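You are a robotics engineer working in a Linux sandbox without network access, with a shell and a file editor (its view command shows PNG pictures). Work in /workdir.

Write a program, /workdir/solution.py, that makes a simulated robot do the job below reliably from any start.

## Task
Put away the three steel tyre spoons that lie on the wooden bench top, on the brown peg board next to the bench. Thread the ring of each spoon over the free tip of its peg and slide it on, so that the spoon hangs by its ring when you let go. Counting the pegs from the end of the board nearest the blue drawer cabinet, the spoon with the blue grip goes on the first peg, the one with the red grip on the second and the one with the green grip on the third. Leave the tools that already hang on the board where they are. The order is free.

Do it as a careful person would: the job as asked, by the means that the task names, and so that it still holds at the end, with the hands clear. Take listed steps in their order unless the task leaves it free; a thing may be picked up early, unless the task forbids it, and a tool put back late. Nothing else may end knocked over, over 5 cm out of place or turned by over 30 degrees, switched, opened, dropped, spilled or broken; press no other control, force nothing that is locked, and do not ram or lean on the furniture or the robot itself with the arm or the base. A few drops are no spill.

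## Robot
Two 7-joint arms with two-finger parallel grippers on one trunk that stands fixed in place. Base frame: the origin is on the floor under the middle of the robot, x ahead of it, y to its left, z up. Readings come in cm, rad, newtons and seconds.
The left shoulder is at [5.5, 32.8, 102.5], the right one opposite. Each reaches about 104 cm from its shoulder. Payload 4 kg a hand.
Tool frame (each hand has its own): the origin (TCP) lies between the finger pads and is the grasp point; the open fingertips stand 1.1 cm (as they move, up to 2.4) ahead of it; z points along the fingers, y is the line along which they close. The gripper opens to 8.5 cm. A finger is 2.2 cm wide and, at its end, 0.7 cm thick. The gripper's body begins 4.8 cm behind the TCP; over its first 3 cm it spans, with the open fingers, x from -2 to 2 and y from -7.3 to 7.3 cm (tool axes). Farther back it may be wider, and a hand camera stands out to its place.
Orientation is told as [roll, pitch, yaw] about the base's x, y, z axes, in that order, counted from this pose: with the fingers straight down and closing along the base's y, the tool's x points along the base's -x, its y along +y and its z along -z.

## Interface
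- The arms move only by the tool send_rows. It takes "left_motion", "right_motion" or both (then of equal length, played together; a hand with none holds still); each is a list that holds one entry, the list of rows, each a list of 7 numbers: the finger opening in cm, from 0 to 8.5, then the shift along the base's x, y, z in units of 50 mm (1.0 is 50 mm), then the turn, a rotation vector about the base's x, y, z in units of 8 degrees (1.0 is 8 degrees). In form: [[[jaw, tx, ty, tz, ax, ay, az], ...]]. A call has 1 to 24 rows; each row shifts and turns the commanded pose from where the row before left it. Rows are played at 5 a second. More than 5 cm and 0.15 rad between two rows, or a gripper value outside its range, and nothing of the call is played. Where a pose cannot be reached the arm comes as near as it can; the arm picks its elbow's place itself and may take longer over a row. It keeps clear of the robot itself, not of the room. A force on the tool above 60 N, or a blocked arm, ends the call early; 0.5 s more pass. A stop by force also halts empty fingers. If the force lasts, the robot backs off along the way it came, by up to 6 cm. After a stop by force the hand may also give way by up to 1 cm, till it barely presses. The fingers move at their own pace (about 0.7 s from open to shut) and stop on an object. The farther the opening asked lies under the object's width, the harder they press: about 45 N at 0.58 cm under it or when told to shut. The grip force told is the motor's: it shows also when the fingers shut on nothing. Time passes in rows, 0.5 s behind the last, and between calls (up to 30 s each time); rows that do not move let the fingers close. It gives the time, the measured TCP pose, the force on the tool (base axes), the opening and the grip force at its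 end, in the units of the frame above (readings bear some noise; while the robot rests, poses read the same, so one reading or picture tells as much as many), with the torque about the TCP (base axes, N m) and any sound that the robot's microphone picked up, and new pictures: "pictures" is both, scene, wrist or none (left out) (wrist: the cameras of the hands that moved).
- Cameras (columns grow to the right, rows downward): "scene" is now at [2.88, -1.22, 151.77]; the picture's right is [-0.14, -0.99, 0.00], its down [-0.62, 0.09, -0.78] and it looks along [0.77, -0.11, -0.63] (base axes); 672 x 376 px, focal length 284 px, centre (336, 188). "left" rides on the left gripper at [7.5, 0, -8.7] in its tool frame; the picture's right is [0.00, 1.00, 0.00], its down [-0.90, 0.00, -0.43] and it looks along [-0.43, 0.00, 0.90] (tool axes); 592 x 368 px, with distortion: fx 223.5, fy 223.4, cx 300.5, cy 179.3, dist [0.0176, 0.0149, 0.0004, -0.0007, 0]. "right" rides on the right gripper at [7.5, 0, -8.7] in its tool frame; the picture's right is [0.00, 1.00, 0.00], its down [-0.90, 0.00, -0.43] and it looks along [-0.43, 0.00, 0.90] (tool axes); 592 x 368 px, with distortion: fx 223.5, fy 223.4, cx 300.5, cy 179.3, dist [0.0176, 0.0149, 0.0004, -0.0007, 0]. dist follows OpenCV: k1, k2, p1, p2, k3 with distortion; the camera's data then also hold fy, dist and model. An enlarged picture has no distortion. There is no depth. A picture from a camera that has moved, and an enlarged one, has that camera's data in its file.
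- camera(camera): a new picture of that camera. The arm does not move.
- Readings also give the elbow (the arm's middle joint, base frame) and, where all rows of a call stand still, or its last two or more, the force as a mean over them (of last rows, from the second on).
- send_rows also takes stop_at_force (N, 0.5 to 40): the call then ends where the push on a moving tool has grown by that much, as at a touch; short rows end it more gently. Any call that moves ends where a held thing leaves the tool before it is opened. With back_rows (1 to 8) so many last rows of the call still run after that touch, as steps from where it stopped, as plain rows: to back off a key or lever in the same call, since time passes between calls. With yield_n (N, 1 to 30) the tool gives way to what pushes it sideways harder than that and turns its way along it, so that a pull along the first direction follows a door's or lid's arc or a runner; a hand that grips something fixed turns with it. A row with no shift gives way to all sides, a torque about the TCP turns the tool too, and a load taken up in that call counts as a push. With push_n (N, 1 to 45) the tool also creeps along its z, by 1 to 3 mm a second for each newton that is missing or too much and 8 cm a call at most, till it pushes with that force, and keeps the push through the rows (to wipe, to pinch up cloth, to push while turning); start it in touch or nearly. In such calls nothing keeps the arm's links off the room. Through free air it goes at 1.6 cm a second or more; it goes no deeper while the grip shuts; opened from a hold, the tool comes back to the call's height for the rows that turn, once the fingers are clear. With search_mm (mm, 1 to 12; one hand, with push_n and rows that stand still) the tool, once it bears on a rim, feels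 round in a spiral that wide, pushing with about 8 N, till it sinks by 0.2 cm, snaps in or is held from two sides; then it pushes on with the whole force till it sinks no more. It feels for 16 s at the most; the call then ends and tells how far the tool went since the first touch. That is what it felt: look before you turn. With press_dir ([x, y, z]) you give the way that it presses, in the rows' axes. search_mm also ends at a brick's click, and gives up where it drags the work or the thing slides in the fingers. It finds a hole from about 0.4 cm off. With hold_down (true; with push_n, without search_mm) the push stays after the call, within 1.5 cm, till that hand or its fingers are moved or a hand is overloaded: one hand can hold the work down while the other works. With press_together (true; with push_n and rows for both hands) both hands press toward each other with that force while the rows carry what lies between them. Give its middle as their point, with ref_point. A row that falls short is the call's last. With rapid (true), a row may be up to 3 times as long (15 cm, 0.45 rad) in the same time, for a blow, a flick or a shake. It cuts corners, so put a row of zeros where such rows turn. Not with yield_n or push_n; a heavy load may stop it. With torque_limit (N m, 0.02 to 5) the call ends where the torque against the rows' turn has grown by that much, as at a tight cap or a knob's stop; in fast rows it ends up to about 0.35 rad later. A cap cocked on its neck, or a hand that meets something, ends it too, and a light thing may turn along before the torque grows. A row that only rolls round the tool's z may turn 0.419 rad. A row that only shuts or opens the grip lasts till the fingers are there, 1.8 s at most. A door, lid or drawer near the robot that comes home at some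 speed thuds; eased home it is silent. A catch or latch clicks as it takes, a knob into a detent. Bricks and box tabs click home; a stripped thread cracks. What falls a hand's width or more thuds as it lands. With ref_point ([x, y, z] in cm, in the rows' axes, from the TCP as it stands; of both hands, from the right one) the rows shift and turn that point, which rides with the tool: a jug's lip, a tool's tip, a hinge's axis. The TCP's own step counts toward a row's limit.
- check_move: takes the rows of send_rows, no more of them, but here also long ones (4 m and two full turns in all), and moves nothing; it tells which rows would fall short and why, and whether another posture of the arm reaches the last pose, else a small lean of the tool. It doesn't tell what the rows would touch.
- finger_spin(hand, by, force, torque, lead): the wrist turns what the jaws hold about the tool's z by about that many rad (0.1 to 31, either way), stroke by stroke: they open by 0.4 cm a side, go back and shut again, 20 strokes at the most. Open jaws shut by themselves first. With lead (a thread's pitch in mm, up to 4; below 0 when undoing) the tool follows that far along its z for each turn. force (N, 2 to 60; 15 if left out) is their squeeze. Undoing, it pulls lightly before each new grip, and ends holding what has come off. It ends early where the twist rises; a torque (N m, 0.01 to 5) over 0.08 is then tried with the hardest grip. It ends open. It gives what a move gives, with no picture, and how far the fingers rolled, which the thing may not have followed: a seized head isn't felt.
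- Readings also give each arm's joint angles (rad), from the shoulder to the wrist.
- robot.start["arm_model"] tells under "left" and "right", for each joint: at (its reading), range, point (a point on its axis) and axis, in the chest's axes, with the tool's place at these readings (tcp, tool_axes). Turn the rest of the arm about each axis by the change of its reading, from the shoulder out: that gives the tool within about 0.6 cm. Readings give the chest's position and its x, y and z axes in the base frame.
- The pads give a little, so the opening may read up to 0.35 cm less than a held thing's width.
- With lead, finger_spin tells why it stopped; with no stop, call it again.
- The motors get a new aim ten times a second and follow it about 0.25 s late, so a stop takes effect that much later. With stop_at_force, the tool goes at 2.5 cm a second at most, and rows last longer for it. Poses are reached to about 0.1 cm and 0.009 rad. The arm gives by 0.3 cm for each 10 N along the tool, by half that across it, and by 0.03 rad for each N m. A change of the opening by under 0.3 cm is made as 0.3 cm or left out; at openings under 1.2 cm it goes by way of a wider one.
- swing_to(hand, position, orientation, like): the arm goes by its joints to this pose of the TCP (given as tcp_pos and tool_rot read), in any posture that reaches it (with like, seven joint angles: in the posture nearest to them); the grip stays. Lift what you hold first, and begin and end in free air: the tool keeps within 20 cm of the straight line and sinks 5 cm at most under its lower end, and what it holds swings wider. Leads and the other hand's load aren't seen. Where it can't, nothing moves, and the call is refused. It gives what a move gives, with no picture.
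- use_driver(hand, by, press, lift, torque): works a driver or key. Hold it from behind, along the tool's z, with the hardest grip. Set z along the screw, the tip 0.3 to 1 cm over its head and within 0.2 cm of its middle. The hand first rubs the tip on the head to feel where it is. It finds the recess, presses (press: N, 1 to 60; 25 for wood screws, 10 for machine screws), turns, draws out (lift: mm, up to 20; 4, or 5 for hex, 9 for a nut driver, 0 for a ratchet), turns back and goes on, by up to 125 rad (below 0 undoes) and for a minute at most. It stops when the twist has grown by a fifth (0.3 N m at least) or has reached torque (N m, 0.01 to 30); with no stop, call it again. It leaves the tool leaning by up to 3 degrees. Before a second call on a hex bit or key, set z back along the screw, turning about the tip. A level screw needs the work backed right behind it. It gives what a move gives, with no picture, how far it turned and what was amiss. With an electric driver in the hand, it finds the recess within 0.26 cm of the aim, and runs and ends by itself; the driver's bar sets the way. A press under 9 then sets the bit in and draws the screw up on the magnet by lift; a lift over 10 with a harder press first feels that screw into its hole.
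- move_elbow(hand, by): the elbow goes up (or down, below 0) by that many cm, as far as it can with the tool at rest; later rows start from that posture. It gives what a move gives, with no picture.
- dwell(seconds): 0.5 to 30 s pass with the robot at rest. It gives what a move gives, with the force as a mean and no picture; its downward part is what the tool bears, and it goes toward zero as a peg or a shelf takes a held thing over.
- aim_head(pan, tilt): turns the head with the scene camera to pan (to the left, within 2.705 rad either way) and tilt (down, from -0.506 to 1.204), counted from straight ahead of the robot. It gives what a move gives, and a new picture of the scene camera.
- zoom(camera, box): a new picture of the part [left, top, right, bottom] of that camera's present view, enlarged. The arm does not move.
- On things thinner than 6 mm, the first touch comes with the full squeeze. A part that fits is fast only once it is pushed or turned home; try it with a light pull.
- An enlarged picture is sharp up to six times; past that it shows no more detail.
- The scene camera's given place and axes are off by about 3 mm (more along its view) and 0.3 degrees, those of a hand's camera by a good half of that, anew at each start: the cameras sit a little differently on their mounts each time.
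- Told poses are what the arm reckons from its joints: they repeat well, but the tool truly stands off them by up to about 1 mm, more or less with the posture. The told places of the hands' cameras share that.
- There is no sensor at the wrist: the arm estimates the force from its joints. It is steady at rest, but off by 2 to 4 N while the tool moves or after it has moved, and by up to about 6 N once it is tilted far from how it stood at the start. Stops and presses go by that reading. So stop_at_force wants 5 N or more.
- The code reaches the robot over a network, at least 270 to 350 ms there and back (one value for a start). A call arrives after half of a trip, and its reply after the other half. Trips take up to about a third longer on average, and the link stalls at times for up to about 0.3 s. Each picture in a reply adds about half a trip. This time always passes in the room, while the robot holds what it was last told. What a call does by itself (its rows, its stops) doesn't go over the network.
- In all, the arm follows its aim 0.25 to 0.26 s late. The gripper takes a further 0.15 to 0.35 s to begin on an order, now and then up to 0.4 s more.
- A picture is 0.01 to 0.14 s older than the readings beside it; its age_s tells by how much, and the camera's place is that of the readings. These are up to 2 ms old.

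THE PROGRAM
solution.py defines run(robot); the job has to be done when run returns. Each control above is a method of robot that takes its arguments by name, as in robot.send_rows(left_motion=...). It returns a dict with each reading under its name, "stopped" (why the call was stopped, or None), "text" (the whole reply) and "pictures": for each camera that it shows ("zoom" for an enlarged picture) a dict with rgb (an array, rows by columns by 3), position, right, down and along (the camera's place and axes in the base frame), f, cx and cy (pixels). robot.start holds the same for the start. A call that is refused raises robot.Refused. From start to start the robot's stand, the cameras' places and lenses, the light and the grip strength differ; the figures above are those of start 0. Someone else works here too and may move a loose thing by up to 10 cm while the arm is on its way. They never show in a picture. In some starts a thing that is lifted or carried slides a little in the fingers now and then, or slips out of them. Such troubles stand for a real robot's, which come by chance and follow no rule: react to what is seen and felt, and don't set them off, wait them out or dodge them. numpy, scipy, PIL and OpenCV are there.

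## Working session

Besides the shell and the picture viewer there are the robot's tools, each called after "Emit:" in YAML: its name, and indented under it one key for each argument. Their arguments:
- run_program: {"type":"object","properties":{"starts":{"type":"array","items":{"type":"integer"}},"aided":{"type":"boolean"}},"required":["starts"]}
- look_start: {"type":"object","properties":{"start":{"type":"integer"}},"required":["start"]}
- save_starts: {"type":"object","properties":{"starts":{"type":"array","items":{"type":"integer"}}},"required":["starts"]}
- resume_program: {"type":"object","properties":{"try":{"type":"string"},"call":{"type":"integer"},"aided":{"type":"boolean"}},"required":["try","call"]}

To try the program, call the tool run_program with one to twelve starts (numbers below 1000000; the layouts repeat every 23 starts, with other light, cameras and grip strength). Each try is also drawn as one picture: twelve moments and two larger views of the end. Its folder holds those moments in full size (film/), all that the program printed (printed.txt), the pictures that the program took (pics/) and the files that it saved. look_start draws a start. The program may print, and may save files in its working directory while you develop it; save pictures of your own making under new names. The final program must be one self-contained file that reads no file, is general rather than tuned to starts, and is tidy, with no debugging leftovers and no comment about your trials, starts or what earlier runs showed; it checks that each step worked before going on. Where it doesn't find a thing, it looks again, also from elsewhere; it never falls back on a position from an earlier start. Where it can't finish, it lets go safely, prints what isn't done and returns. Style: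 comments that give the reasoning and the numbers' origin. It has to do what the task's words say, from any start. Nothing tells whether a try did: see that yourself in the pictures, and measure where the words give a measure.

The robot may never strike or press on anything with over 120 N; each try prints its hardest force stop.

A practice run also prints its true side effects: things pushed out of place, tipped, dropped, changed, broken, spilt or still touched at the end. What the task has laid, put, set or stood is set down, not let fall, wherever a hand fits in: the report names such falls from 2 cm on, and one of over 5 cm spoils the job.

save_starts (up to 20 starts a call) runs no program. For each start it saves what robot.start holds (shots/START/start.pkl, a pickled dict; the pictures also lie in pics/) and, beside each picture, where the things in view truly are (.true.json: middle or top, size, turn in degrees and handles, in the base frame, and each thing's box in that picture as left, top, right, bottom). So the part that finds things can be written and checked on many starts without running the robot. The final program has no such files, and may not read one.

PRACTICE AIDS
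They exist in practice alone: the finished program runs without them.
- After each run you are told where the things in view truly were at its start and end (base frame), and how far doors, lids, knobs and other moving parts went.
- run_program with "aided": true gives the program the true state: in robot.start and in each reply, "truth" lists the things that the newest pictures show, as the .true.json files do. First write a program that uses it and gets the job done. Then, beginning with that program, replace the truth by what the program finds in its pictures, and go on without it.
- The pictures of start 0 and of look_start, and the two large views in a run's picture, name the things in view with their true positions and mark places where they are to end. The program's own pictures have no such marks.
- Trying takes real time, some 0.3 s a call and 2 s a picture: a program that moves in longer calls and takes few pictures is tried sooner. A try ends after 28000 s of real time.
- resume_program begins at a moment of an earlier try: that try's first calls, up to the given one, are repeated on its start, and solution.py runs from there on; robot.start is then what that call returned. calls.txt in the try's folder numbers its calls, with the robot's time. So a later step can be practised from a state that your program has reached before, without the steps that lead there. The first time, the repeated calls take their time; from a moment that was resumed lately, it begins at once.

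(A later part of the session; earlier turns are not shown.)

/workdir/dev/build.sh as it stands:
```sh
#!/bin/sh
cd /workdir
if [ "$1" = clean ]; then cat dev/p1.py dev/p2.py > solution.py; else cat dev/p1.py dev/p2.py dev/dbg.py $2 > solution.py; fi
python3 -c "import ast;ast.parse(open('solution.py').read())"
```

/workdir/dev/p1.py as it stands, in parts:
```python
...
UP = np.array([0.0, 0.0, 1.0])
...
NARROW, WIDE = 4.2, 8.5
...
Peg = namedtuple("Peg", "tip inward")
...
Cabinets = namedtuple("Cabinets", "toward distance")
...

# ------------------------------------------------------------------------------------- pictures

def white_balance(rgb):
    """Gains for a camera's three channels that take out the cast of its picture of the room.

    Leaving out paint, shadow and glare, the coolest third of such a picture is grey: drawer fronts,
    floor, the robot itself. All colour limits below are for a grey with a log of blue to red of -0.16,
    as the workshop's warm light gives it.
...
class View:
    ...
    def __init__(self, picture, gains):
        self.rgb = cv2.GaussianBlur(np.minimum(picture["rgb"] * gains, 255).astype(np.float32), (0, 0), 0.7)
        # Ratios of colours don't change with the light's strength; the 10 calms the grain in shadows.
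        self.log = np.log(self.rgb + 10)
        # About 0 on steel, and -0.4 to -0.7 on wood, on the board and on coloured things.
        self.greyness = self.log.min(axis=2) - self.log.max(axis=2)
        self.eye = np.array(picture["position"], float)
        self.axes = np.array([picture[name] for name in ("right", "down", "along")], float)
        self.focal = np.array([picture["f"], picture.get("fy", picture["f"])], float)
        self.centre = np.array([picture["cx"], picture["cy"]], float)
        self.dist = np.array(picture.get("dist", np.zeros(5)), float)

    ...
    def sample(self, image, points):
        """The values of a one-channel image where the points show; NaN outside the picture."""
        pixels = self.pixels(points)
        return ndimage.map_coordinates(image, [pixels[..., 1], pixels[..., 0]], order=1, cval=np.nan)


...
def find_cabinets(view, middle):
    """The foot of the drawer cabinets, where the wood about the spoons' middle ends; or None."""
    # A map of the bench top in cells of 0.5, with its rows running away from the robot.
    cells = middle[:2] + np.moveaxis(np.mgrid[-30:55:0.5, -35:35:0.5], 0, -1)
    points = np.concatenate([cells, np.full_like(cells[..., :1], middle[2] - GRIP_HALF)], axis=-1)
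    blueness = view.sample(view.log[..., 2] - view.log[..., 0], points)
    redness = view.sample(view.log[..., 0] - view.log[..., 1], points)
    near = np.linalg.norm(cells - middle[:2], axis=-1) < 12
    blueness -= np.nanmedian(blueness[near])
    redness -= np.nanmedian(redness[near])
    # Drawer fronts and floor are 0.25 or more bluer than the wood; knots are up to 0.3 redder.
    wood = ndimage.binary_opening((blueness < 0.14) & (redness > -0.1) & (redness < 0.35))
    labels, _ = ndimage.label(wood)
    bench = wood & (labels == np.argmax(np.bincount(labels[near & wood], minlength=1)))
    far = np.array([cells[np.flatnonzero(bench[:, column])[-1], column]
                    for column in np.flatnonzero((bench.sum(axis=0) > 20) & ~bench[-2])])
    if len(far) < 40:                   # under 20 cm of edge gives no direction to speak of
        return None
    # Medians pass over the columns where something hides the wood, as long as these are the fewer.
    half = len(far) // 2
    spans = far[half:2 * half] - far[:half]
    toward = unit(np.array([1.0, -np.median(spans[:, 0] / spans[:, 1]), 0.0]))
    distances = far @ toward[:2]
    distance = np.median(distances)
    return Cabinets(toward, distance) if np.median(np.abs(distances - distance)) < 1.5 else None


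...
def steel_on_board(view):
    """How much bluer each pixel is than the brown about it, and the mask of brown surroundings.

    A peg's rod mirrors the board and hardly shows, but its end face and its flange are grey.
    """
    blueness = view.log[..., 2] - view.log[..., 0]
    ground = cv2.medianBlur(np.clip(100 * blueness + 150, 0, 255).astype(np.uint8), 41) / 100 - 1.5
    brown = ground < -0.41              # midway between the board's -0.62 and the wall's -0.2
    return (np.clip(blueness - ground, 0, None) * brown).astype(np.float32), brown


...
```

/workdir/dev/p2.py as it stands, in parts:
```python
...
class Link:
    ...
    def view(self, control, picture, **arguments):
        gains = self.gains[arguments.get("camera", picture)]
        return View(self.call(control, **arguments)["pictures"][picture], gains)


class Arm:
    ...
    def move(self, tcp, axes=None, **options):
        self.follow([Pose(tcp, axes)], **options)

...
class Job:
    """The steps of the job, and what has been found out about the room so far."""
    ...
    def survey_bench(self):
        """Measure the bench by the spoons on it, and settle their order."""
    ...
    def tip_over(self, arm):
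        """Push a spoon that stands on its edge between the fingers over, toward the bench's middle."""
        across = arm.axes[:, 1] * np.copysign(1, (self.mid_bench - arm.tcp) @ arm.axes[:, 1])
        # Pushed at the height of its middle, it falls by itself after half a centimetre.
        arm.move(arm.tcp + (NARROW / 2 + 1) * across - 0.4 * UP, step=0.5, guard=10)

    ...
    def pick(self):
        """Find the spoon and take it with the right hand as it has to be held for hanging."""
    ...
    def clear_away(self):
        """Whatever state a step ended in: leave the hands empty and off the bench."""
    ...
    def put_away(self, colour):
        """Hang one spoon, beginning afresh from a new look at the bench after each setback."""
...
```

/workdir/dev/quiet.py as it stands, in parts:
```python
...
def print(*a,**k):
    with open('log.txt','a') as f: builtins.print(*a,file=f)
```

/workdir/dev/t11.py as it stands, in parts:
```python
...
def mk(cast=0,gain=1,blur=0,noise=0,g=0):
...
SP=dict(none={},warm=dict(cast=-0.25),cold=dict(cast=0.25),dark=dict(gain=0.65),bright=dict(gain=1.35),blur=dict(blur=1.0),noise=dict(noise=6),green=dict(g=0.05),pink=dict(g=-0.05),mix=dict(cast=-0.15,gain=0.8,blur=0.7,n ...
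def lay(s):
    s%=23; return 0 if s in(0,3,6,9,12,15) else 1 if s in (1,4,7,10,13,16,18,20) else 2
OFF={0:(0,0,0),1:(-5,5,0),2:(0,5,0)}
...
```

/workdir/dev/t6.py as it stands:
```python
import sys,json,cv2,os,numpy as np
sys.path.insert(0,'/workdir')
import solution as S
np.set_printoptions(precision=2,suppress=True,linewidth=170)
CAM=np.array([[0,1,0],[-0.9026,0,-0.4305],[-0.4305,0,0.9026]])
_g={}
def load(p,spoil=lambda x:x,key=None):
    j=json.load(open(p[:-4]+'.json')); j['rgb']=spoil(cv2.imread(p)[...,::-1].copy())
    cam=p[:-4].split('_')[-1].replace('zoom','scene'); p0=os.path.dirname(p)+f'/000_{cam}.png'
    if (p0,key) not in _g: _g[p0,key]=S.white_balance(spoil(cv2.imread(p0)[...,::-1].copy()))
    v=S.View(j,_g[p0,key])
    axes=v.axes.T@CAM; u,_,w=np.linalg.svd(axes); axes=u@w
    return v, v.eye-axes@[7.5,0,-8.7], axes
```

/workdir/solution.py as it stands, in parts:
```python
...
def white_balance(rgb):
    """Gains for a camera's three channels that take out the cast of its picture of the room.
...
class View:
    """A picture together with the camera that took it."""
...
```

```bash
cd /workdir && cat > dev/t13.py <<'E'
import sys,glob; sys.path.insert(0,'/workdir/dev')
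from t6 import *
from t11 import lay,OFF,mk,SP
res=[]
for d in sorted(glob.glob('runs/02[79]_*')):
    s=int(d.split('start')[-1]); off=np.array(OFF[lay(s)])
    fs=sorted(glob.glob(d+'/pics/*.png'))[3:]
    v=load(fs[6])[0]
    pts=np.array([[x,y,86.] for x in np.arange(55,65,1.) for y in np.arange(0,30,1.)])+off
    ok=[S.find_cabinets(load(fs[6],mk(gain=g),g)[0],np.array([43.3,-0.3,86.5])+off) for g in (1,1.15,1.25,1.35,1.5)]
    res.append((np.median(v.sample(v.rgb[...,0],pts)),s,[o and round(float(o.distance-67.7-off[0]),1) for o in ok]))
for r in sorted(res): print(r)
E
python3 dev/t13.py; sed -n 150,170p runs/029_start987654/calls.txt
```

```text
(np.float32(123.27498), 4242, [0.6, 0.6, 0.6, 0.6, 0.6])
(np.float32(127.77487), 104, [-0.9, -0.8, -0.9, -0.8, -0.9])
(np.float32(127.950424), 589, [0.1, 0.1, 0.1, 0.1, 0.1])
(np.float32(130.1358), 6810, [-0.4, -0.4, -0.4, -0.4, -0.4])
(np.float32(130.74509), 305, [0.6, 0.6, 0.6, 0.6, 0.6])
(np.float32(132.7319), 8123, [0.1, 0.1, 0.1, 0.1, 0.1])
(np.float32(133.96306), 471, [0.6, 0.6, 0.6, 0.6, 0.6])
(np.float32(135.86859), 358, [-0.4, 0.1, 0.1, 0.1, 0.1])
(np.float32(139.75528), 612, [1.1, 1.1, 1.1, 1.1, 1.1])
(np.float32(141.91537), 5555, [0.1, 0.6, 0.6, 0.6, 0.6])
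(np.float32(143.37392), 123456, [1.1, 1.1, 1.1, 1.1, 1.1])
(np.float32(144.48447), 31415, [1.1, 1.1, 1.1, 1.1, 1.1])
(np.float32(144.90398), 654321, [0.1, 0.1, 0.1, 0.1, 0.6])
(np.float32(145.35101), 40404, [1.1, 1.1, 1.1, 1.1, 1.5])
(np.float32(149.41849), 747, [0.1, 0.1, 0.1, 0.1, 0.6])
(np.float32(151.85901), 150, [0.1, 0.1, 0.1, 0.1, None])
(np.float32(152.83084), 233, [0.1, 0.1, 0.1, 0.6, 0.6])
(np.float32(159.04126), 2688, [0.6, 0.6, 0.6, 0.6, 2.4])
(np.float32(164.13228), 1529, [0.1, 0.6, 0.6, 0.6, None])
(np.float32(166.21367), 27182, [1.1, 1.1, 1.1, 1.6, 18.6])
(np.float32(166.71509), 19999, [0.4, 0.4, 0.5, 0.6, 17.5])
(np.float32(174.73523), 987654, [1.1, 1.1, 1.1, 1.1, 4.6])
(np.float32(185.16544), 866, [1.1, 1.1, 6.1, None, None])
(np.float32(189.41995), 500001, [-0.4, 6.5, None, None, None])
150 307.8 s camera
151 310.5 s send_rows
152 312.8 s send_rows
153 313.1 s camera
154 314.9 s send_rows
155 315.3 s camera
156 316.8 s send_rows
157 317.1 s camera
158 319.3 s send_rows
159 319.6 s camera
160 322.3 s send_rows
161 323.7 s aim_head
162 325.5 s aim_head
163 327.7 s aim_head
164 335.3 s swing_to
165 337.3 s send_rows
166 337.6 s camera
167 340.0 s send_rows
168 340.4 s camera
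169 342.8 s send_rows
170 343.1 s camera
```

```bash
cd /workdir && cat > dev/t14.py <<'E'
import sys,glob; sys.path.insert(0,'/workdir/dev')
from t6 import *
from t11 import lay,OFF,mk,SP
cols=[]
for s,g in ((4242,1),(500001,1),(500001,1.15),(500001,1.35)):
    d=glob.glob('runs/029_start%d'%s)[0]; off=np.array(OFF[lay(s)])
    fs=sorted(glob.glob(d+'/pics/*.png'))[3:]
    v=load(fs[6],mk(gain=g),g)[0]; middle=np.array([43.3,-0.3,86.5])+off
    cells = middle[:2] + np.moveaxis(np.mgrid[-30:55:0.5, -35:35:0.5], 0, -1)
    points = np.concatenate([cells, np.full_like(cells[..., :1], 86.)], axis=-1)
    b=v.sample(v.log[...,2]-v.log[...,0],points)
    rgb=np.stack([np.nan_to_num(v.sample(v.rgb[...,c],points)) for c in (2,1,0)],-1).astype(np.uint8)
    cols.append(np.vstack([rgb[::-1,::-1],cv2.applyColorMap(np.clip((np.nan_to_num(b)+0.8)*300,0,255).astype(np.uint8),cv2.COLORMAP_JET)[::-1,::-1]]))
    print(s,g,np.nanmedian(b[40:150:4,50:130],axis=1).round(2))
cv2.imwrite('/tmp/a.png',cv2.resize(np.hstack(cols),None,fx=2,fy=2,interpolation=0))
E
python3 dev/t14.py
```

```text
4242 1 [ 0.   -0.49 -0.53 -0.54 -0.55 -0.54 -0.54 -0.55 -0.54 -0.53 -0.55 -0.56 -0.56 -0.56 -0.53 -0.53 -0.55 -0.52 -0.29 -0.32 -0.28 -0.28 -0.26 -0.29 -0.31 -0.3  -0.29 -0.28]
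500001 1 [-0.01 -0.41 -0.45 -0.47 -0.47 -0.48 -0.48 -0.48 -0.47 -0.47 -0.5  -0.5  -0.51 -0.51 -0.51 -0.51 -0.5  -0.38 -0.27 -0.27 -0.25 -0.22 -0.19 -0.25 -0.25 -0.24 -0.24 -0.23]
500001 1.15 [-0.   -0.32 -0.33 -0.43 -0.44 -0.38 -0.4  -0.43 -0.38 -0.4  -0.5  -0.49 -0.51 -0.52 -0.52 -0.52 -0.5  -0.39 -0.27 -0.27 -0.25 -0.22 -0.19 -0.25 -0.25 -0.24 -0.24 -0.22]
500001 1.35 [-0.   -0.17 -0.18 -0.29 -0.29 -0.22 -0.25 -0.29 -0.23 -0.26 -0.4  -0.34 -0.42 -0.51 -0.52 -0.53 -0.52 -0.4  -0.28 -0.26 -0.21 -0.16 -0.19 -0.25 -0.23 -0.2  -0.19 -0.15]
```

View /tmp/a.png

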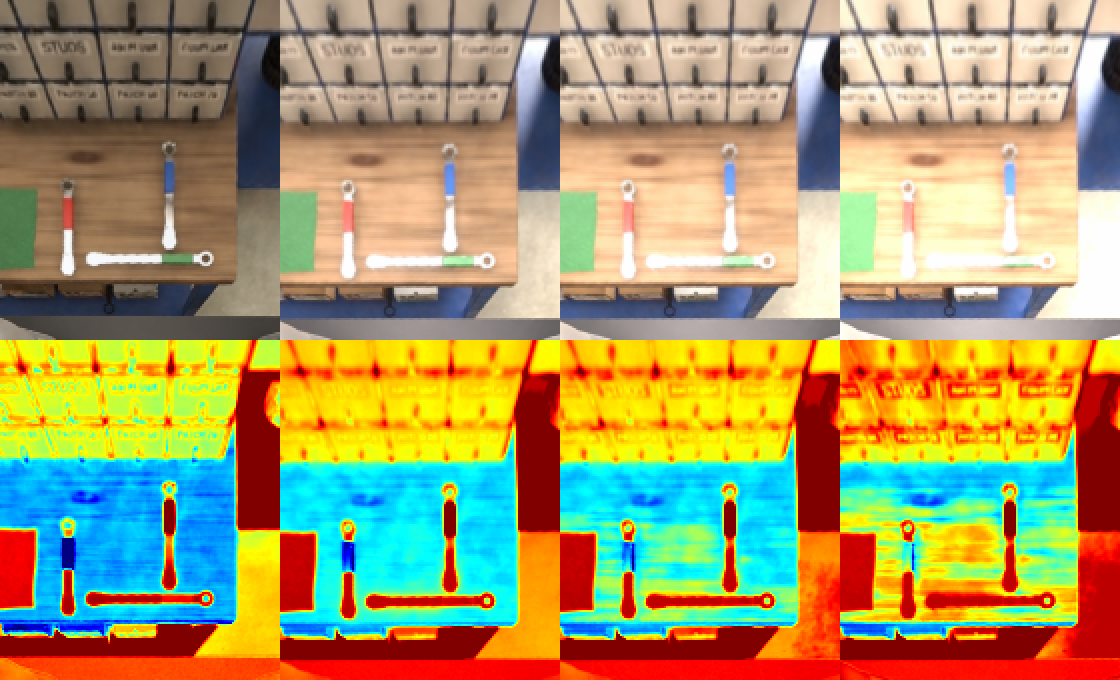

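```bash
cd /workdir && python3 - <<'E'
p='dev/p1.py'; s=open(p).read()
old=s[s.index("    blueness = view.sample(view.log[..., 2] - view.log[..., 0], points)"):s.index("    far = np.array([cells[")]
new='''    # Wood is redder than the rag, and even its knots are less red than the red cabinet.
    redness = view.sample(view.log[..., 0] - view.log[..., 1], points)
    wood = ndimage.binary_opening((view.sample(view.blueness, points) < BROWN) & (redness > 0.12) & (redness < 0.6))
    labels, _ = ndimage.label(wood)
    bench = wood & (labels == np.argmax(np.bincount(labels[wood], minlength=1)))
'''
s=s.replace(old,new)
s=s.replace("(bench.sum(axis=0) > 20)","(bench.sum(axis=0) > 10)")
s=s.replace('''        # About 0 on steel, and -0.4 to -0.7 on wood, on the board and on coloured things.
''','''        self.blueness = self.log[..., 2] - self.log[..., 0]
        # About 0 on steel, and -0.4 to -0.7 on wood, on the board and on coloured things.
''')
s=s.replace('''    blueness = view.log[..., 2] - view.log[..., 0]
    ground = cv2.medianBlur(np.clip(100 * blueness + 150, 0, 255).astype(np.uint8), 41) / 100 - 1.5
    brown = ground < -0.41              # midway between the board's -0.62 and the wall's -0.2
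    return (np.clip(blueness - ground, 0, None) * brown).astype(np.float32), brown
''','''    ground = cv2.medianBlur(np.clip(100 * view.blueness + 150, 0, 255).astype(np.uint8), 41) / 100 - 1.5
    brown = ground < BROWN
    return (np.clip(view.blueness - ground, 0, None) * brown).astype(np.float32), brown
''')
s=s.replace('''# ------------------------------------------------------------------------------------- pictures

''','''# ------------------------------------------------------------------------------------- pictures

# A log of blue to red midway between wood or board (-0.5 to -0.6) and drawers or wall (-0.3 to -0.2).
BROWN = -0.41


''')
open(p,'w').write(s)
E
dev/build.sh clean; python3 dev/t13.py; cat > dev/t15.py <<'E'
import sys,glob; sys.path.insert(0,'/workdir/dev')
from t6 import *
from t11 import lay,OFF,mk,SP
for k in SP:
  o=[]
  for d in sorted(glob.glob('runs/02[79]_*')):
    s=int(d.split('start')[-1]); off=np.array(OFF[lay(s)])
    fs=sorted(glob.glob(d+'/pics/*_scene.png'))[1:]
    for f in (fs if k=='none' else fs[3:4]):
        c=S.find_cabinets(load(f,mk(**SP[k]),k)[0],np.array([43.3,-0.3,86.5])+off)
        if c is None: print('none',f)
        else: o.append((c.distance-67.7-off[0],c.toward[1]))
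  print(k,len(o),np.min(o,0),np.max(o,0))
E
python3 dev/t15.py
```

```text
(np.float32(123.27498), 4242, [0.6, 0.6, 0.6, 0.6, 0.6])
(np.float32(127.77487), 104, [-0.9, -0.8, -0.9, -0.8, -0.9])
(np.float32(127.950424), 589, [0.1, 0.1, 0.1, 0.1, -0.2])
(np.float32(130.1358), 6810, [-0.4, -0.4, -0.4, -0.4, -0.4])
(np.float32(130.74509), 305, [0.6, 0.6, 0.6, 0.6, 0.6])
(np.float32(132.7319), 8123, [0.1, 0.1, 0.1, 0.1, 0.1])
(np.float32(133.96306), 471, [0.6, 0.6, 0.6, 0.6, 0.6])
(np.float32(135.86859), 358, [0.1, -0.4, -0.4, -0.4, -0.4])
(np.float32(139.75528), 612, [1.1, 1.1, 1.1, 1.1, 1.1])
(np.float32(141.91537), 5555, [0.1, 0.1, 0.1, 0.1, 0.1])
(np.float32(143.37392), 123456, [1.1, 1.1, 1.1, 1.1, 1.1])
(np.float32(144.48447), 31415, [1.1, 1.1, 1.1, 1.1, 1.1])
(np.float32(144.90398), 654321, [0.1, 0.1, 0.1, 0.1, 0.1])
(np.float32(145.35101), 40404, [1.1, 1.1, 1.1, 1.1, 1.1])
(np.float32(149.41849), 747, [0.1, 0.1, 0.1, 0.1, 0.1])
(np.float32(151.85901), 150, [-0.4, -0.4, -0.4, -0.4, -0.4])
(np.float32(152.83084), 233, [0.1, 0.1, 0.1, 0.1, 0.1])
(np.float32(159.04126), 2688, [0.1, 0.1, 0.1, 0.1, 0.1])
(np.float32(164.13228), 1529, [0.1, 0.1, 0.1, 0.1, 0.1])
(np.float32(166.21367), 27182, [1.1, 1.1, 1.1, 1.1, 1.1])
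(np.float32(166.71509), 19999, [0.1, 0.1, 0.1, 0.1, 0.1])
(np.float32(174.73523), 987654, [0.6, 0.6, 0.6, 0.6, 0.6])
(np.float32(185.16544), 866, [0.6, 0.6, 0.6, 0.6, 0.6])
(np.float32(189.41995), 500001, [-0.9, -0.6, -0.5, -0.5, -0.4])
none 207 [-0.9 -0. ] [1.1  0.02]
warm 24 [-0.9 -0. ] [1.1  0.02]
cold 24 [-1.02 -0.  ] [1.1  0.02]
dark 24 [-1. -0.] [1.1  0.02]
bright 24 [-0.85 -0.  ] [1.1  0.02]
blur 24 [-0.95 -0.  ] [1.1  0.02]
noise 24 [-1. -0.] [1.12 0.02]
green 24 [-0.9 -0. ] [1.1  0.02]
pink 24 [-0.86 -0.  ] [1.1  0.02]
mix 24 [-0.88 -0.02] [1.1  0.02]
```

```bash
cd /workdir && cat > dev/t16.py <<'E'
import sys,glob,pickle; sys.path.insert(0,'/workdir/dev')
from t6 import *
from t11 import lay,OFF
for f in sorted(glob.glob('shots/*/start.pkl')):
    s=int(f.split('/')[1]); off=np.array(OFF[lay(s)]); p=pickle.load(open(f,'rb'))['pictures']['scene']
    g=S.white_balance(p['rgb']); o=[]
    for e in (-0.08,-0.05,0,0.05,0.08):
        c=S.find_cabinets(S.View(p,g*np.exp([-e/2,0,e/2])),np.array([43.3,-0.3,86.5])+off); o.append(c and round(float(c.distance-67.7-off[0]),1))
    print(s,o,end=' | ')
E
python3 dev/t16.py; cat dev/x5.py dev/x6.py; python3 - <<'E'
import sys; sys.path.insert(0,'/workdir')
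import solution as S, cv2
for c in ('scene','left','right'): print(c,S.white_balance(cv2.imread(f'/workdir/runs/029_start987654/pics/000_{c}.png')[...,::-1].copy()).tolist())
E
```

```text
0 [1.4, 1.3, 1.1, 0.9, 0.6] | 1 [1.5, 1.3, 1.1, 1.0, 0.9] | 10 [0.6, 0.1, 0.1, 0.1, -0.4] | 11 [1.0, 0.6, 0.6, 0.4, 0.1] | 12 [1.1, 0.9, 0.6, 0.4, 0.0] | 13 [2.1, 2.1, 2.0, 1.6, 1.6] | 14 [1.6, 1.1, 1.1, 1.0, 0.6] | 15 [0.6, 0.6, 0.6, 0.1, 0.1] | 16 [1.1, 0.6, 0.6, 0.6, 0.5] | 17 [0.1, 0.0, -0.4, -0.5, -0.7] | 18 [0.6, 0.6, 0.5, 0.1, 0.1] | 19 [0.1, 0.1, 0.1, -0.4, -0.4] | 2 [0.3, 0.2, 0.1, -0.4, -0.4] | 20 [0.6, 0.6, 0.6, 0.1, 0.1] | 200 [0.6, 0.6, 0.1, 0.1, -0.4] | 201 [1.1, 0.6, 0.6, 0.6, 0.1] | 202 [1.1, 1.1, 0.6, 0.5, 0.1] | 203 [0.6, 0.6, 0.4, 0.1, -0.0] | 204 [1.1, 0.6, 0.6, 0.6, 0.1] | 205 [1.6, 1.1, 0.6, 0.6, 0.1] | 206 [1.1, 1.1, 1.1, 0.6, 0.6] | 207 [0.5, 0.4, 0.1, -0.1, -0.4] | 208 [0.6, 0.6, 0.1, 0.1, 0.1] | 209 [1.1, 1.1, 0.6, 0.6, 0.6] | 21 [-0.4, -0.4, -0.4, -0.9, -0.9] | 210 [0.6, 0.6, 0.1, 0.1, -0.4] | 211 [1.1, 1.1, 1.1, 0.6, 0.6] | 212 [1.6, 1.6, 1.1, 1.1, 0.6] | 213 [1.6, 1.1, 1.1, 0.6, 0.6] | 214 [1.1, 1.1, 1.1, 0.9, 0.7] | 215 [0.1, 0.1, -0.4, -0.4, -0.9] | 216 [0.6, 0.6, 0.1, 0.1, 0.1] | 217 [None, 0.7, 0.1, 0.1, 0.1] | 218 [0.6, 0.4, 0.1, -0.4, -0.4] | 219 [0.6, 0.6, 0.1, 0.1, 0.1] | 22 [1.1, 1.1, 0.6, 0.6, 0.6] | 23 [1.4, 1.1, 1.1, 0.6, 0.4] | 24 [0.6, 0.6, 0.1, 0.1, -0.4] | 25 [1.1, 0.6, 0.6, 0.1, 0.1] | 26 [0.6, 0.4, 0.1, 0.0, -0.2] | 27 [0.1, 0.1, 0.1, -0.1, -0.4] | 28 [0.1, -0.4, -0.4, -0.4, -0.9] | 29 [0.1, 0.1, -0.4, -0.4, -0.9] | 3 [0.6, 0.5, 0.1, 0.1, -0.0] | 30 [1.1, 1.1, 1.1, 0.6, 0.6] | 31 [0.6, 0.6, 0.6, 0.1, 0.1] | 4 [0.6, 0.6, 0.1, 0.1, 0.1] | 5 [0.6, 0.1, 0.1, 0.1, -0.4] | 6 [0.6, 0.5, 0.1, 0.1, -0.1] | 7 [1.1, 0.6, 0.6, 0.4, -0.1] | 8 [1.6, 1.6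, 1.6, 1.1, 1.1] | 9 [1.6, 1.6, 1.1, 1.1, 1.0] | 
def run(robot):
    job = Job(robot); arm = job.right; arm.jaw = NARROW
    job.height = 86.5; job.mid_bench = np.array([45.2, 9.46, 132.0])
    job.go_home(arm)
    print(arm.tcp, arm.reading('joint angles'))

def run(robot):
    job = Job(robot); job.right.jaw = NARROW
    job.survey_bench()
    job.colour = 'blue'
    job.pick()
    print('picked', job.right.tcp, job.right.reading('opening'))
    job.clear_away()
scene [1.1409188604027403, 1.068138034339542, 1.0]
left [1.027147662986716, 1.0134829367022988, 1.0]
right [1.1139684253401598, 1.0554470263069387, 1.0]
```

```bash
cd /workdir; python3 -c "print(987654%23)"; cat > dev/x9.py <<'E'

def run(robot):
    job = Job(robot); job.right.jaw = NARROW
    job.link.gains = dict(scene=np.array([1.141, 1.068, 1]), left=np.array([1.027, 1.013, 1]), right=np.array([1.114, 1.055, 1]))
    job.survey_bench()
    off = np.array(OFFSET)
    job.pegs = [Peg(np.array([76.8, -41.9 - 8.6 * j, 138.5]) + off, np.array([1.0, 0, 0])) for j in range(3)]
    job.put_away('blue')
    print(job.waiting)
E
python3 - <<'E'
import sys; sys.path.insert(0,'/workdir/dev')
from t11 import *
p='/workdir/dev/x9.py'; s=open(p).read().replace('OFFSET',str(OFF[lay(987654)])); open(p,'w').write(s); print(s)
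E
dev/build.sh dbg dev/x9.py
```

```text
11

def run(robot):
    job = Job(robot); job.right.jaw = NARROW
    job.link.gains = dict(scene=np.array([1.141, 1.068, 1]), left=np.array([1.027, 1.013, 1]), right=np.array([1.114, 1.055, 1]))
    job.survey_bench()
    off = np.array((0, 5, 0))
    job.pegs = [Peg(np.array([76.8, -41.9 - 8.6 * j, 138.5]) + off, np.array([1.0, 0, 0])) for j in range(3)]
    job.put_away('blue')
    print(job.waiting)
```

Emit:
resume_program:
  try: "029_start987654"
  call: 160

```text
start 987654: the program ran to its end; ended at 814 s after 236 calls; force stops 0; side effects: none; picture: runs/031_start987654/film.png
truly, at the start (base frame, cm): kart tyre spoon middle [33.0, 1.9, 86.5], turned 0.0 degrees; third peg top [80.9, -54.1, 138.3], turned -90.0 degrees; kart tyre spoon middle [40.9, 22.0, 86.5], turned 90.0 degrees; second peg top [80.9, -45.5, 138.3], turned -90.0 degrees; kart tyre spoon middle [48.6, -3.0, 86.5], turned 90.0 degrees; first peg top [80.9, -36.9, 138.3], turned -90.0 degrees; shop rag middle [40.8, 40.2, 86.1], its own corners [[50.7, 29.8, 86.1], [51.3, 49.5, 86.1], [31.4, 50.2, 86.1], [30.8, 30.5, 86.1]], 100% lying open; green valve cap drawer middle [75.3, 31.5, 114.5], slid to 0.0 (shut 0.0, open 14.0); snap-in stem drawer middle [75.3, 31.5, 106.0], slid to 0.0 (shut 0.0, open 14.0); black valve cap drawer middle [75.3, 45.0, 114.5], slid to 0.0 (shut 0.0, open 14.0); seventy millimetre extension drawer middle [75.3, 45.0, 106.0], slid to 0.0 (shut 0.0, open 14.0); black bolt drawer middle [75.3, 31.5, 97.5], slid to 0.0 (shut 0.0, open 14.0); silver valve cap drawer middle [75.3, 18.0, 114.5], slid to 0.0 (shut 0.0, open 14.0); clamp-in stem drawer middle [75.3, 18.0, 106.0], slid to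 0.0 (shut 0.0, open 14.0); chrome bolt drawer middle [75.3, 45.0, 97.5], slid to 0.0 (shut 0.0, open 14.0); wheel stud middle [74.9, 17.1, 98.1], turned -83.0 degrees
truly, at the end (base frame, cm): kart tyre spoon middle [81.0, -54.1, 123.4], turned 90.0 degrees; third peg top [80.9, -54.1, 138.3], turned -90.0 degrees; kart tyre spoon middle [81.1, -45.5, 127.1], turned -90.0 degrees; second peg top [80.9, -45.5, 138.3], turned -90.0 degrees; kart tyre spoon middle [80.9, -36.9, 125.9], turned 90.0 degrees; first peg top [80.9, -36.9, 138.3], turned -90.0 degrees; shop rag middle [40.8, 40.2, 86.1], its own corners [[50.7, 29.8, 86.1], [51.3, 49.5, 86.1], [31.4, 50.2, 86.1], [30.8, 30.5, 86.1]], 100% lying open; hub nut spanner middle [81.5, -62.7, 122.3], turned -90.0 degrees; hub ring middle [38.0, 79.7, 86.5], turned -90.0 degrees; fifty millimetre extension drawer middle [75.3, -9.0, 114.5], slid to 0.0 (shut 0.0, open 14.0)
truly, parts that move: green valve cap drawer slides from 0 (shut) to 140 (open) mm: 0 at the start, 0 to 0 on the way, 0 at the end; snap-in stem drawer slides from 0 (shut) to 140 (open) mm: 0 at the start, 0 to 0 on the way, 0 at the end; black valve cap drawer slides from 0 (shut) to 140 (open) mm: 0 at the start, 0 to 0 on the way, 0 at the end; seventy millimetre extension drawer slides from 0 (shut) to 140 (open) mm: 0 at the start, 0 to 0 on the way, 0 at the end; black bolt drawer slides from 0 (shut) to 140 (open) mm: 0 at the start, 0 to 0 on the way, 0 at the end; silver valve cap drawer slides from 0 (shut) to 140 (open) mm: 0 at the start, 0 to 0 on the way, 0 at the end; clamp-in stem drawer slides from 0 (shut) to 140 (open) mm: 0 at the start, 0 to 0 on the way, 0 at the end; chrome bolt drawer slides from 0 (shut) to 140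 (open) mm: 0 at the start, 0 to 0 on the way, 0 at the end
blue spoon: it stood on its edge and had to be tipped flat
blue spoon: it stood on its edge and had to be tipped flat
blue spoon: it stood on its edge and had to be tipped flat
blue spoon: it stood on its edge and had to be tipped flat
blue spoon: a move was stopped (stopped in row 7 (right hand): the held thing left the tool; the commanded pose is now the measured one)
blue spoon: its grip no longer shows between the pads
While clearing the right hand: a move was stopped (stopped in row 13 (right hand): the held thing left the tool; the commanded pose is now the measured one)
blue spoon: a move was stopped (stopped in row 4 (right hand): the held thing left the tool; the commanded pose is now the measured one)
blue spoon: its grip no longer shows between the pads
blue spoon: a move was stopped (stopped in row 4 (right hand): the held thing left the tool; the commanded pose is now the measured one)
blue spoon: a move was stopped (stopped in row 3 (right hand): the held thing left the tool; the commanded pose is now the measured one)
['red', 'green']
```

```bash
cd /workdir && cat dev/lg.sh; grep -n "edge" runs/031_start987654/log.txt; dev/lg.sh 031_start987654 30 125 120 2>/dev/null | head -110; ls runs/031_start987654/pics | grep png | sed -n 1,70p | tr '\n' ' '
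```

```text
#!/bin/sh
# lg.sh run from to
awk -v a=$2 -v b=$3 '{ if ($1 ~ /^[0-9]+$/) n=$1; if (n>=a && n<=b) print }' runs/$1/log.txt | grep -v " camera \| zoom \| aim_head " | sed -e 's/array//g; s/send_rows/rows/; s/stopped in row/STOP/; s/(right hand): //; s/  */ /g' | cut -c1-${4:-170}
62:>> blue spoon: it stood on its edge and had to be tipped flat
83:>> blue spoon: it stood on its edge and had to be tipped flat
101:>> blue spoon: it stood on its edge and had to be tipped flat
119:>> blue spoon: it stood on its edge and had to be tipped flat
30 rows r 383.8 [40.01, -38.0, 114.96] F [0.1, 0.3, 2.5] w 4.23 0.1 q [-0.42 0.08 -0.3 1.45 0.02 1.61 0.13] 
 locate ['green'] -> None
 bench 85.0 Cabinets(toward=([ 1., -0., 0.]), distance=np.float64(69.93508935874034)) [ 46.94 7.75 132. ] ['blue', 'red'
35 rows r 393.2 [39.99, -23.01, 112.02] F [-0.9, -0.7, 0.2] w 4.23 0.2 q [-0.35 -0.23 -0.59 1.87 -0.02 1.03 -0.25] 
 lying blue None
37 rows r 396.4 [40.02, -2.97, 111.95] F [-0.4, -2.0, -0.9] w 4.23 0.0 q [ 0.11 0.27 -1.11 1.56 0.68 1.33 -1.31] 
 lying blue None
39 rows r 400.3 [40.03, -37.98, 115.06] F [-1.5, 0.2, -0.1] w 4.23 0.0 q [-0.82 0.12 -0.77 1.43 0.08 1.62 0.06] 
 locate ['blue'] -> ('ring', ([55.03, 19.43, 85. ]), 'u', ([0.72, 0.69, 0. ]))
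 best_hold [] -> 8.2
40 swing_to r 403.4 [40.05, -38.05, 114.99] F [-3.3, -0.2, 0.7] w 4.23 0.1 q [-0.11 0.07 0.05 1.46 -0.01 1.61 0.16] 
41 rows r 407.9 [49.13, 13.84, 98.78] F [-0.6, -1.0, 1.3] w 4.23 0.0 q [ 0.74 0.89 -0.28 0.68 0.21 1.59 -0.15] 
 lying blue None
43 rows r 413.4 [47.92, 12.25, 88.9] F [-0.4, -1.0, -0.2] w 4.23 0.1 q [ 0.7 0.88 -0.28 1.02 0.22 1.26 -0.18] 
44 rows r 415.9 [50.08, 9.98, 88.53] F [-0.3, -1.0, 0.9] w 4.2 0.0 q [ 0.65 0.88 -0.28 1.04 0.23 1.25 -0.13] 
>> blue spoon: it stood on its edge and had to be tipped flat
45 rows r 417.2 [50.08, 10.06, 90.92] F [-1.1, 1.4, 1.0] w 4.23 0.1 q [ 0.65 0.86 -0.28 1. 0.22 1.31 -0.12] 
46 rows r 419.0 [50.04, 10.05, 99.94] F [-0.1, -1.8, 0.1] w 4.23 0.0 q [ 0.67 0.82 -0.28 0.79 0.2 1.55 -0.09] 
47 rows r 423.2 [40.03, -38.04, 114.96] F [-1.4, -0.7, 0.7] w 4.23 0.0 q [-0.1 0.07 0.05 1.46 0. 1.61 0.15] 
51 rows r 431.1 [39.98, -22.96, 111.97] F [0.2, -1.3, -0.7] w 4.23 0.0 q [ 0.08 -0.2 -0.28 1.89 0.11 1.03 -0.4 ] 
 lying blue None
53 rows r 434.0 [39.98, -2.97, 111.98] F [-0.8, 0.8, -0.5] w 4.23 0.0 q [ 0.39 0.18 -0.69 1.57 0.54 1.25 -1.19] 
 lying blue None
55 rows r 437.9 [40.0, -37.99, 115.03] F [-0.3, 0.8, 1.2] w 4.23 0.0 q [-0.27 0.08 -0.13 1.45 0. 1.62 0.14] 
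 locate ['blue'] -> ('ring', ([55.86, 18.46, 85. ]), 'u', ([0.71, 0.7 , 0. ]))
 best_hold [] -> 8.2
56 rows r 442.3 [50.13, 12.75, 98.84] F [-0.5, 0.1, 0.2] w 4.23 0.0 q [ 0.67 0.9 -0.44 0.69 0.35 1.59 -0.17] 
 lying blue None
58 rows r 447.7 [48.8, 11.24, 88.84] F [-0.5, 0.4, 2.1] w 4.23 0.0 q [ 0.61 0.91 -0.46 1.03 0.37 1.28 -0.25] 
59 rows r 450.2 [50.95, 9.02, 88.49] F [-0.3, -0.2, 2.5] w 4.23 0.0 q [ 0.56 0.91 -0.46 1.04 0.37 1.27 -0.2 ] 
>> blue spoon: it stood on its edge and had to be tipped flat
60 rows r 451.5 [50.95, 9.04, 90.92] F [0.7, -1.0, -1.0] w 4.23 0.1 q [ 0.56 0.89 -0.46 1. 0.36 1.33 -0.18] 
61 rows r 453.3 [50.91, 9.09, 99.87] F [-1.2, -2.0, 0.2] w 4.23 0.0 q [ 0.59 0.84 -0.46 0.79 0.34 1.56 -0.14] 
62 rows r 457.3 [39.98, -38.1, 115.08] F [-0.7, -0.4, 1.1] w 4.23 0.1 q [-0.32 0.08 -0.19 1.44 0.02 1.62 0.13] 
66 rows r 465.4 [39.97, -22.99, 111.99] F [-1.2, -0.3, 0.3] w 4.23 0.1 q [-0.21 -0.22 -0.5 1.88 0.03 1.03 -0.3 ] 
 lying blue None
68 rows r 467.9 [40.04, -38.02, 115.04] F [0.5, 1.2, 0.3] w 4.23 0.1 q [-0.33 0.07 -0.2 1.45 0.01 1.61 0.14] 
 locate ['blue'] -> ('ring', ([56.89, 18.12, 85. ]), 'u', ([0.72, 0.69, 0. ]))
 best_hold [] -> 8.2
69 rows r 472.2 [50.97, 12.41, 98.87] F [-0.6, 0.6, 0.0] w 4.23 0.1 q [ 0.66 0.93 -0.46 0.64 0.36 1.63 -0.16] 
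 lying blue None
71 rows r 477.6 [49.72, 10.2, 88.88] F [-2.3, -0.8, 0.9] w 4.23 0.1 q [ 0.58 0.91 -0.47 1.03 0.38 1.28 -0.23] 
72 rows r 480.0 [47.53, 12.5, 88.52] F [-0.7, 0.0, 0.3] w 4.23 0.2 q [ 0.64 0.91 -0.46 1.04 0.38 1.27 -0.29] 
>> blue spoon: it stood on its edge and had to be tipped flat
73 rows r 481.2 [47.55, 12.54, 90.95] F [-0.5, -0.6, 0.9] w 4.23 0.1 q [ 0.63 0.89 -0.47 1. 0.37 1.32 -0.27] 
74 rows r 482.9 [47.54, 12.5, 99.91] F [0.3, 0.6, -0.4] w 4.23 0.0 q [ 0.67 0.84 -0.47 0.8 0.34 1.56 -0.23] 
75 rows r 487.2 [40.05, -38.11, 114.88] F [-0.3, 0.8, 1.4] w 4.23 0.2 q [-0.3 0.07 -0.17 1.45 0.01 1.61 0.13] 
79 rows r 495.1 [40.01, -23.0, 112.04] F [-0.7, -1.4, 0.8] w 4.23 0.2 q [-0.19 -0.22 -0.47 1.88 0.02 1.03 -0.29] 
 lying blue None
81 rows r 497.7 [39.95, -38.05, 114.98] F [-0.8, 0.0, 0.0] w 4.23 0.0 q [-0.32 0.07 -0.18 1.45 0.02 1.62 0.13] 
 locate ['blue'] -> ('ring', ([55.77, 19.17, 85. ]), 'u', ([0.73, 0.68, 0. ]))
 best_hold [] -> 8.2
82 rows r 502.0 [49.69, 13.65, 98.96] F [0.1, -1.3, 1.3] w 4.23 0.0 q [ 0.69 0.92 -0.45 0.66 0.36 1.61 -0.21] 
 lying blue None
84 rows r 508.2 [48.74, 11.58, 89.03] F [-0.9, -0.6, 0.4] w 4.23 0.0 q [ 0.61 0.91 -0.47 1.02 0.38 1.29 -0.26] 
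85 rows r 510.6 [50.86, 9.24, 88.51] F [-0.9, -1.2, 1.8] w 4.23 0.0 q [ 0.55 0.91 -0.47 1.03 0.38 1.27 -0.21] 
>> blue spoon: it stood on its edge and had to be tipped flat
86 rows r 512.6 [50.84, 9.27, 90.86] F [0.0, -2.2, 1.1] w 4.23 0.0 q [ 0.57 0.89 -0.47 0.99 0.38 1.33 -0.21] 
87 rows r 514.3 [50.87, 9.23, 99.98] F [0.6, 0.0, -1.3] w 4.23 0.2 q [ 0.59 0.84 -0.47 0.79 0.34 1.56 -0.15] 
88 rows r 518.5 [40.01, -37.99, 114.9] F [-0.2, 0.3, -1.3] w 4.23 0.2 q [-0.32 0.08 -0.2 1.45 0.02 1.62 0.13] 
 lying blue (([58.91, 16.41, 85.35]), ([0.7 , 0.71, 0. ]))
 locate ['blue'] -> ('ring', ([58.91, 16.41, 85.35]), 'u', ([0.7 , 0.71, 0. ]))
 best_hold [] -> 8.2
91 rows r 525.2 [53.16, 10.52, 99.17] F [-1.7, -1.2, 0.2] w 4.23 0.1 q [ 0.62 0.94 -0.45 0.61 0.36 1.65 -0.08] 
 lying blue (([56.96, 15.84, 86.34]), ([0.7 , 0.71, 0. ]))
93 rows r 530.2 [51.23, 9.94, 90.3] F [-1.0, -1.7, 1.1] w 4.23 0.0 q [ 0.56 0.91 -0.48 0.97 0.39 1.32 -0.18] 
 still_there [] -> ('ring', ([56.99, 15.8 , 86.27]), 'u', ([0.7 , 0.71, 0. ]))
95 rows r 532.0 [51.22, 10.03, 89.38] F [-1.0, -1.3, -0.5] w 4.23 0.0 q [ 0.57 0.93 -0.48 0.98 0.39 1.32 -0.18] 
96 rows r 534.9 [51.26, 9.99, 88.22] F [-1.3, -0.2, 0.8] w 4.23 0.0 q [ 0.57 0.94 -0.47 0.99 0.39 1.29 -0.18] STOP 10 th
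97 rows r 536.1 [51.25, 9.98, 88.43] F [-1.3, 0.5, -0.3] w 4.23 0.1 q [ 0.57 0.94 -0.47 0.98 0.39 1.31 -0.18] 
 still_there [] -> ('ring', ([56.99, 15.82, 86.23]), 'u', ([0.7 , 0.71, 0. ]))
99 rows r 538.7 [51.24, 9.97, 88.44] F [-1.5, -0.9, 1.3] w 2.4 39.3 q [ 0.57 0.94 -0.47 0.98 0.39 1.31 -0.18] 
100 rows r 540.3 [51.24, 9.96, 92.44] F [-0.9, -1.0, -2.0] w 2.4 39.5 q [ 0.57 0.9 -0.48 0.92 0.37 1.39 -0.16] 
101 rows r 542.0 [46.88, 7.79, 92.38] F [-0.5, -1.9, -1.8] w 2.4 39.9 q [ 0.55 0.79 -0.49 1.16 0.35 1.27 -0.24] 
102 rows r 544.2 [47.03, 7.78, 101.1] F [-0.6, -2.1, 0.2] w 0.0 32.0 q [ 0.46 0.33 -0.42 1.85 0.5 0.35 -0.46] STOP 7 the
>> blue spoon: a move was stopped (STOP 7 the held thing left the tool; the commanded pose is now the measured one)
103 rows r 546.2 [47.02, 7.77, 101.09] F [-1.7, -1.8, 0.3] w 4.2 0.1 q [ 0.46 0.33 -0.42 1.84 0.5 0.35 -0.45] 
104 rows r 548.4 [47.0, 7.74, 101.15] F [-0.2, 0.2, -0.1] w 4.2 0.1 q [ 0.59 0.72 -0.45 0.98 0.29 1.5 -0.18] 
105 rows r 552.3 [40.0, -37.98, 115.01] F [-0.4, -2.1, -0.4] w 4.2 0.1 q [-0.24 0.07 -0.1 1.45 0. 1.61 0.14] 
 lying blue (([56.73, 13.28, 86.65]), ([0.76, 0.65, 0. ]))
 locate ['blue'] -> ('ring', ([56.73, 13.28, 86.65]), 'u', ([0.76, 0.66, 0. ]))
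 best_hold [] -> 8.2
108 rows r 558.4 [50.52, 7.96, 100.59] F [0.1, 0.6, 0.1] w 4.2 0.0 q [ 0.59 0.81 -0.4 0.82 0.28 1.56 -0.17] 
 lying blue (([55.97, 13.03, 86.33]), ([0.75, 0.66, 0. ]))
110 rows r 564.0 [49.82, 7.59, 90.22] F [-0.4, -0.5, 0.5] w 4.2 0.1 q [ 0.57 0.83 -0.38 1.11 0.3 1.25 -0.21] 
 still_there [] -> ('ring', ([55.95, 13.01, 86.28]), 'u', ([0.75, 0.66, 0. ]))
112 rows r 566.5 [49.72, 7.6, 89.48] F [0.0, -1.0, -0.2] w 4.2 0.0 q [ 0.56 0.84 -0.4 1.13 0.31 1.22 -0.22] 
113 rows r 569.3 [49.73, 7.61, 88.22] F [-0.7, -1.9, 2.5] w 4.2 0.1 q [ 0.56 0.85 -0.39 1.14 0.31 1.2 -0.23] STOP 10 the
114 rows r 570.5 [49.74, 7.64, 88.47] F [-0.8, 0.5, 1.3] w 4.2 0.1 q [ 0.56 0.85 -0.39 1.14 0.31 1.21 -0.23] 
 still_there [] -> ('ring', ([55.96, 12.99, 86.25]), 'u', ([0.75, 0.66, 0. ]))
116 rows r 573.1 [49.75, 7.62, 88.46] F [-0.3, -0.6, 1.1] w 2.4 40.2 q [ 0.57 0.85 -0.39 1.14 0.31 1.21 -0.23] 
117 rows r 574.9 [49.75, 7.6, 92.46] F [-0.2, 0.0, -2.8] w 2.4 40.1 q [ 0.56 0.81 -0.4 1.08 0.29 1.29 -0.21] 
118 rows r 576.3 [46.89, 7.82, 92.41] F [0.5, -0.9, -1.7] w 2.4 39.7 q [ 0.58 0.78 -0.41 1.16 0.3 1.26 -0.2 ] 
119 rows r 580.1 [47.03, 7.68, 105.77] F [0.0, -2.7, 0.1] w 2.4 40.1 q [ 1.22 0.36 0.55 2.35 0.15 -0.83 -0.27] 
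120 rows r 583.9 [46.93, 7.72, 132.01] F [-2.0, -4.0, -1.2] w 2.28 30.6 q [ 1.24 0. 0.45 2.14 -0.02 -0.71 0.02] 
>> blue spoon: its grip no longer shows between the pads
125 rows r 591.5 [47.04, 7.78, 113.29] F [0.0, -4.2, -1.1] w 2.75 37.3 q [ 1.17 0.12 0.43 2.2 0.1 -0.43 -0.14] 
197_scene.png 198_scene.png 199_scene.png 202_right.png 204_right.png 206_scene.png 207_scene.png 208_scene.png 210_right.png 212_right.png 214_right.png 216_scene.png 217_scene.png 218_scene.png 221_right.png 223_right.png 225_right.png 227_scene.png 228_scene.png 229_scene.png 230_scene.png 232_right.png 234_right.png 238_right.png 245_scene.png 246_scene.png 247_scene.png 249_right.png 251_right.png 254_right.png 261_scene.png 262_scene.png 263_scene.png 265_right.png 268_right.png 274_scene.png 275_scene.png 276_scene.png 278_right.png 281_right.png 287_scene.png 288_zoom.png 290_right.png 292_right.png 296_right.png 305_scene.png 306_zoom.png 308_right.png 310_right.png 314_right.png 321_right.png 322_right.png 323_right.png 324_right.png 330_scene.png 331_zoom.png 333_right.png 335_right.png 339_right.png 349_scene.png 350_zoom.png 352_right.png 354_right.png 358_right.png 364_right.png 365_right.png 366_right.png 367_right.png 377_scene.png 378_zoom.png 
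```

```bash
cd /workdir && python3 - <<'E'
p='dev/p2.py'; s=open(p).read()
s=s.replace('''        # Pushed at the height of its middle, it falls by itself after half a centimetre.
        arm.move(arm.tcp + (NARROW / 2 + 1) * across - 0.4 * UP, step=0.5, guard=10)''','''        # Met above its middle it tips rather than slides, and falls by itself after half a centimetre.
        arm.move(arm.tcp + (NARROW / 2 + 1) * across, step=0.5, guard=10)''')
open(p,'w').write(s)
E
cat > dev/x9.py <<'E'

def run(robot):
    job = Job(robot); job.right.jaw = NARROW
    job.link.gains = dict(scene=np.array([1.141, 1.068, 1]), left=np.array([1.027, 1.013, 1]), right=np.array([1.114, 1.055, 1]))
    job.height, job.felt = 86.52, True
    job.cabinets = Cabinets(np.array([1.0, 0, 0]), 68.3); job.mid_bench = np.array([45.3, 9.4, 132.0]); job.colour = 'blue'
    for _ in range(4):
        try:
            job.pick(); print('picked'); break
        except Setback as s:
            print(s); job.clear_away()
    job.clear_away()
E
dev/build.sh dbg dev/x9.py
```

```text
(no output)
```

Emit:
resume_program:
  try: "029_start987654"
  call: 160

```text
start 987654: the program ran to its end; ended at 391 s after 29 calls; force stops 0; side effects: none; picture: runs/032_start987654/film.png
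truly, at the start (base frame, cm): kart tyre spoon middle [33.0, 1.9, 86.5], turned 0.0 degrees; third peg top [80.9, -54.1, 138.3], turned -90.0 degrees; kart tyre spoon middle [40.9, 22.0, 86.5], turned 90.0 degrees; second peg top [80.9, -45.5, 138.3], turned -90.0 degrees; kart tyre spoon middle [48.6, -3.0, 86.5], turned 90.0 degrees; first peg top [80.9, -36.9, 138.3], turned -90.0 degrees; shop rag middle [40.8, 40.2, 86.1], its own corners [[50.7, 29.8, 86.1], [51.3, 49.5, 86.1], [31.4, 50.2, 86.1], [30.8, 30.5, 86.1]], 100% lying open; green valve cap drawer middle [75.3, 31.5, 114.5], slid to 0.0 (shut 0.0, open 14.0); snap-in stem drawer middle [75.3, 31.5, 106.0], slid to 0.0 (shut 0.0, open 14.0); black valve cap drawer middle [75.3, 45.0, 114.5], slid to 0.0 (shut 0.0, open 14.0); seventy millimetre extension drawer middle [75.3, 45.0, 106.0], slid to 0.0 (shut 0.0, open 14.0); black bolt drawer middle [75.3, 31.5, 97.5], slid to 0.0 (shut 0.0, open 14.0); silver valve cap drawer middle [75.3, 18.0, 114.5], slid to 0.0 (shut 0.0, open 14.0); clamp-in stem drawer middle [75.3, 18.0, 106.0], slid to 0.0 (shut 0.0, open 14.0); chrome bolt drawer middle [75.3, 45.0, 97.5], slid to 0.0 (shut 0.0, open 14.0); wheel stud middle [74.9, 17.1, 98.1], turned -83.0 degrees
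truly, at the end (base frame, cm): kart tyre spoon middle [81.0, -54.1, 123.4], turned 90.0 degrees; kart tyre spoon middle [81.1, -45.5, 127.1], turned -90.0 degrees; kart tyre spoon middle [48.0, 9.1, 86.5], turned -45.0 degrees; shop rag middle [40.8, 40.2, 86.1], its own corners [[50.7, 29.8, 86.1], [51.3, 49.5, 86.1], [31.4, 50.2, 86.1], [30.8, 30.5, 86.1]], 100% lying open; hub ring middle [38.0, 79.7, 86.5], turned -90.0 degrees
truly, parts that move: green valve cap drawer slides from 0 (shut) to 140 (open) mm: 0 at the start, 0 to 0 on the way, 0 at the end; snap-in stem drawer slides from 0 (shut) to 140 (open) mm: 0 at the start, 0 to 0 on the way, 0 at the end; black valve cap drawer slides from 0 (shut) to 140 (open) mm: 0 at the start, 0 to 0 on the way, 0 at the end; seventy millimetre extension drawer slides from 0 (shut) to 140 (open) mm: 0 at the start, 0 to 0 on the way, 0 at the end; black bolt drawer slides from 0 (shut) to 140 (open) mm: 0 at the start, 0 to 0 on the way, 0 at the end; silver valve cap drawer slides from 0 (shut) to 140 (open) mm: 0 at the start, 0 to 0 on the way, 0 at the end; clamp-in stem drawer slides from 0 (shut) to 140 (open) mm: 0 at the start, 0 to 0 on the way, 0 at the end; chrome bolt drawer slides from 0 (shut) to 140 (open) mm: 0 at the start, 0 to 0 on the way, 0 at the end
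it stood on its edge and had to be tipped flat
picked
```

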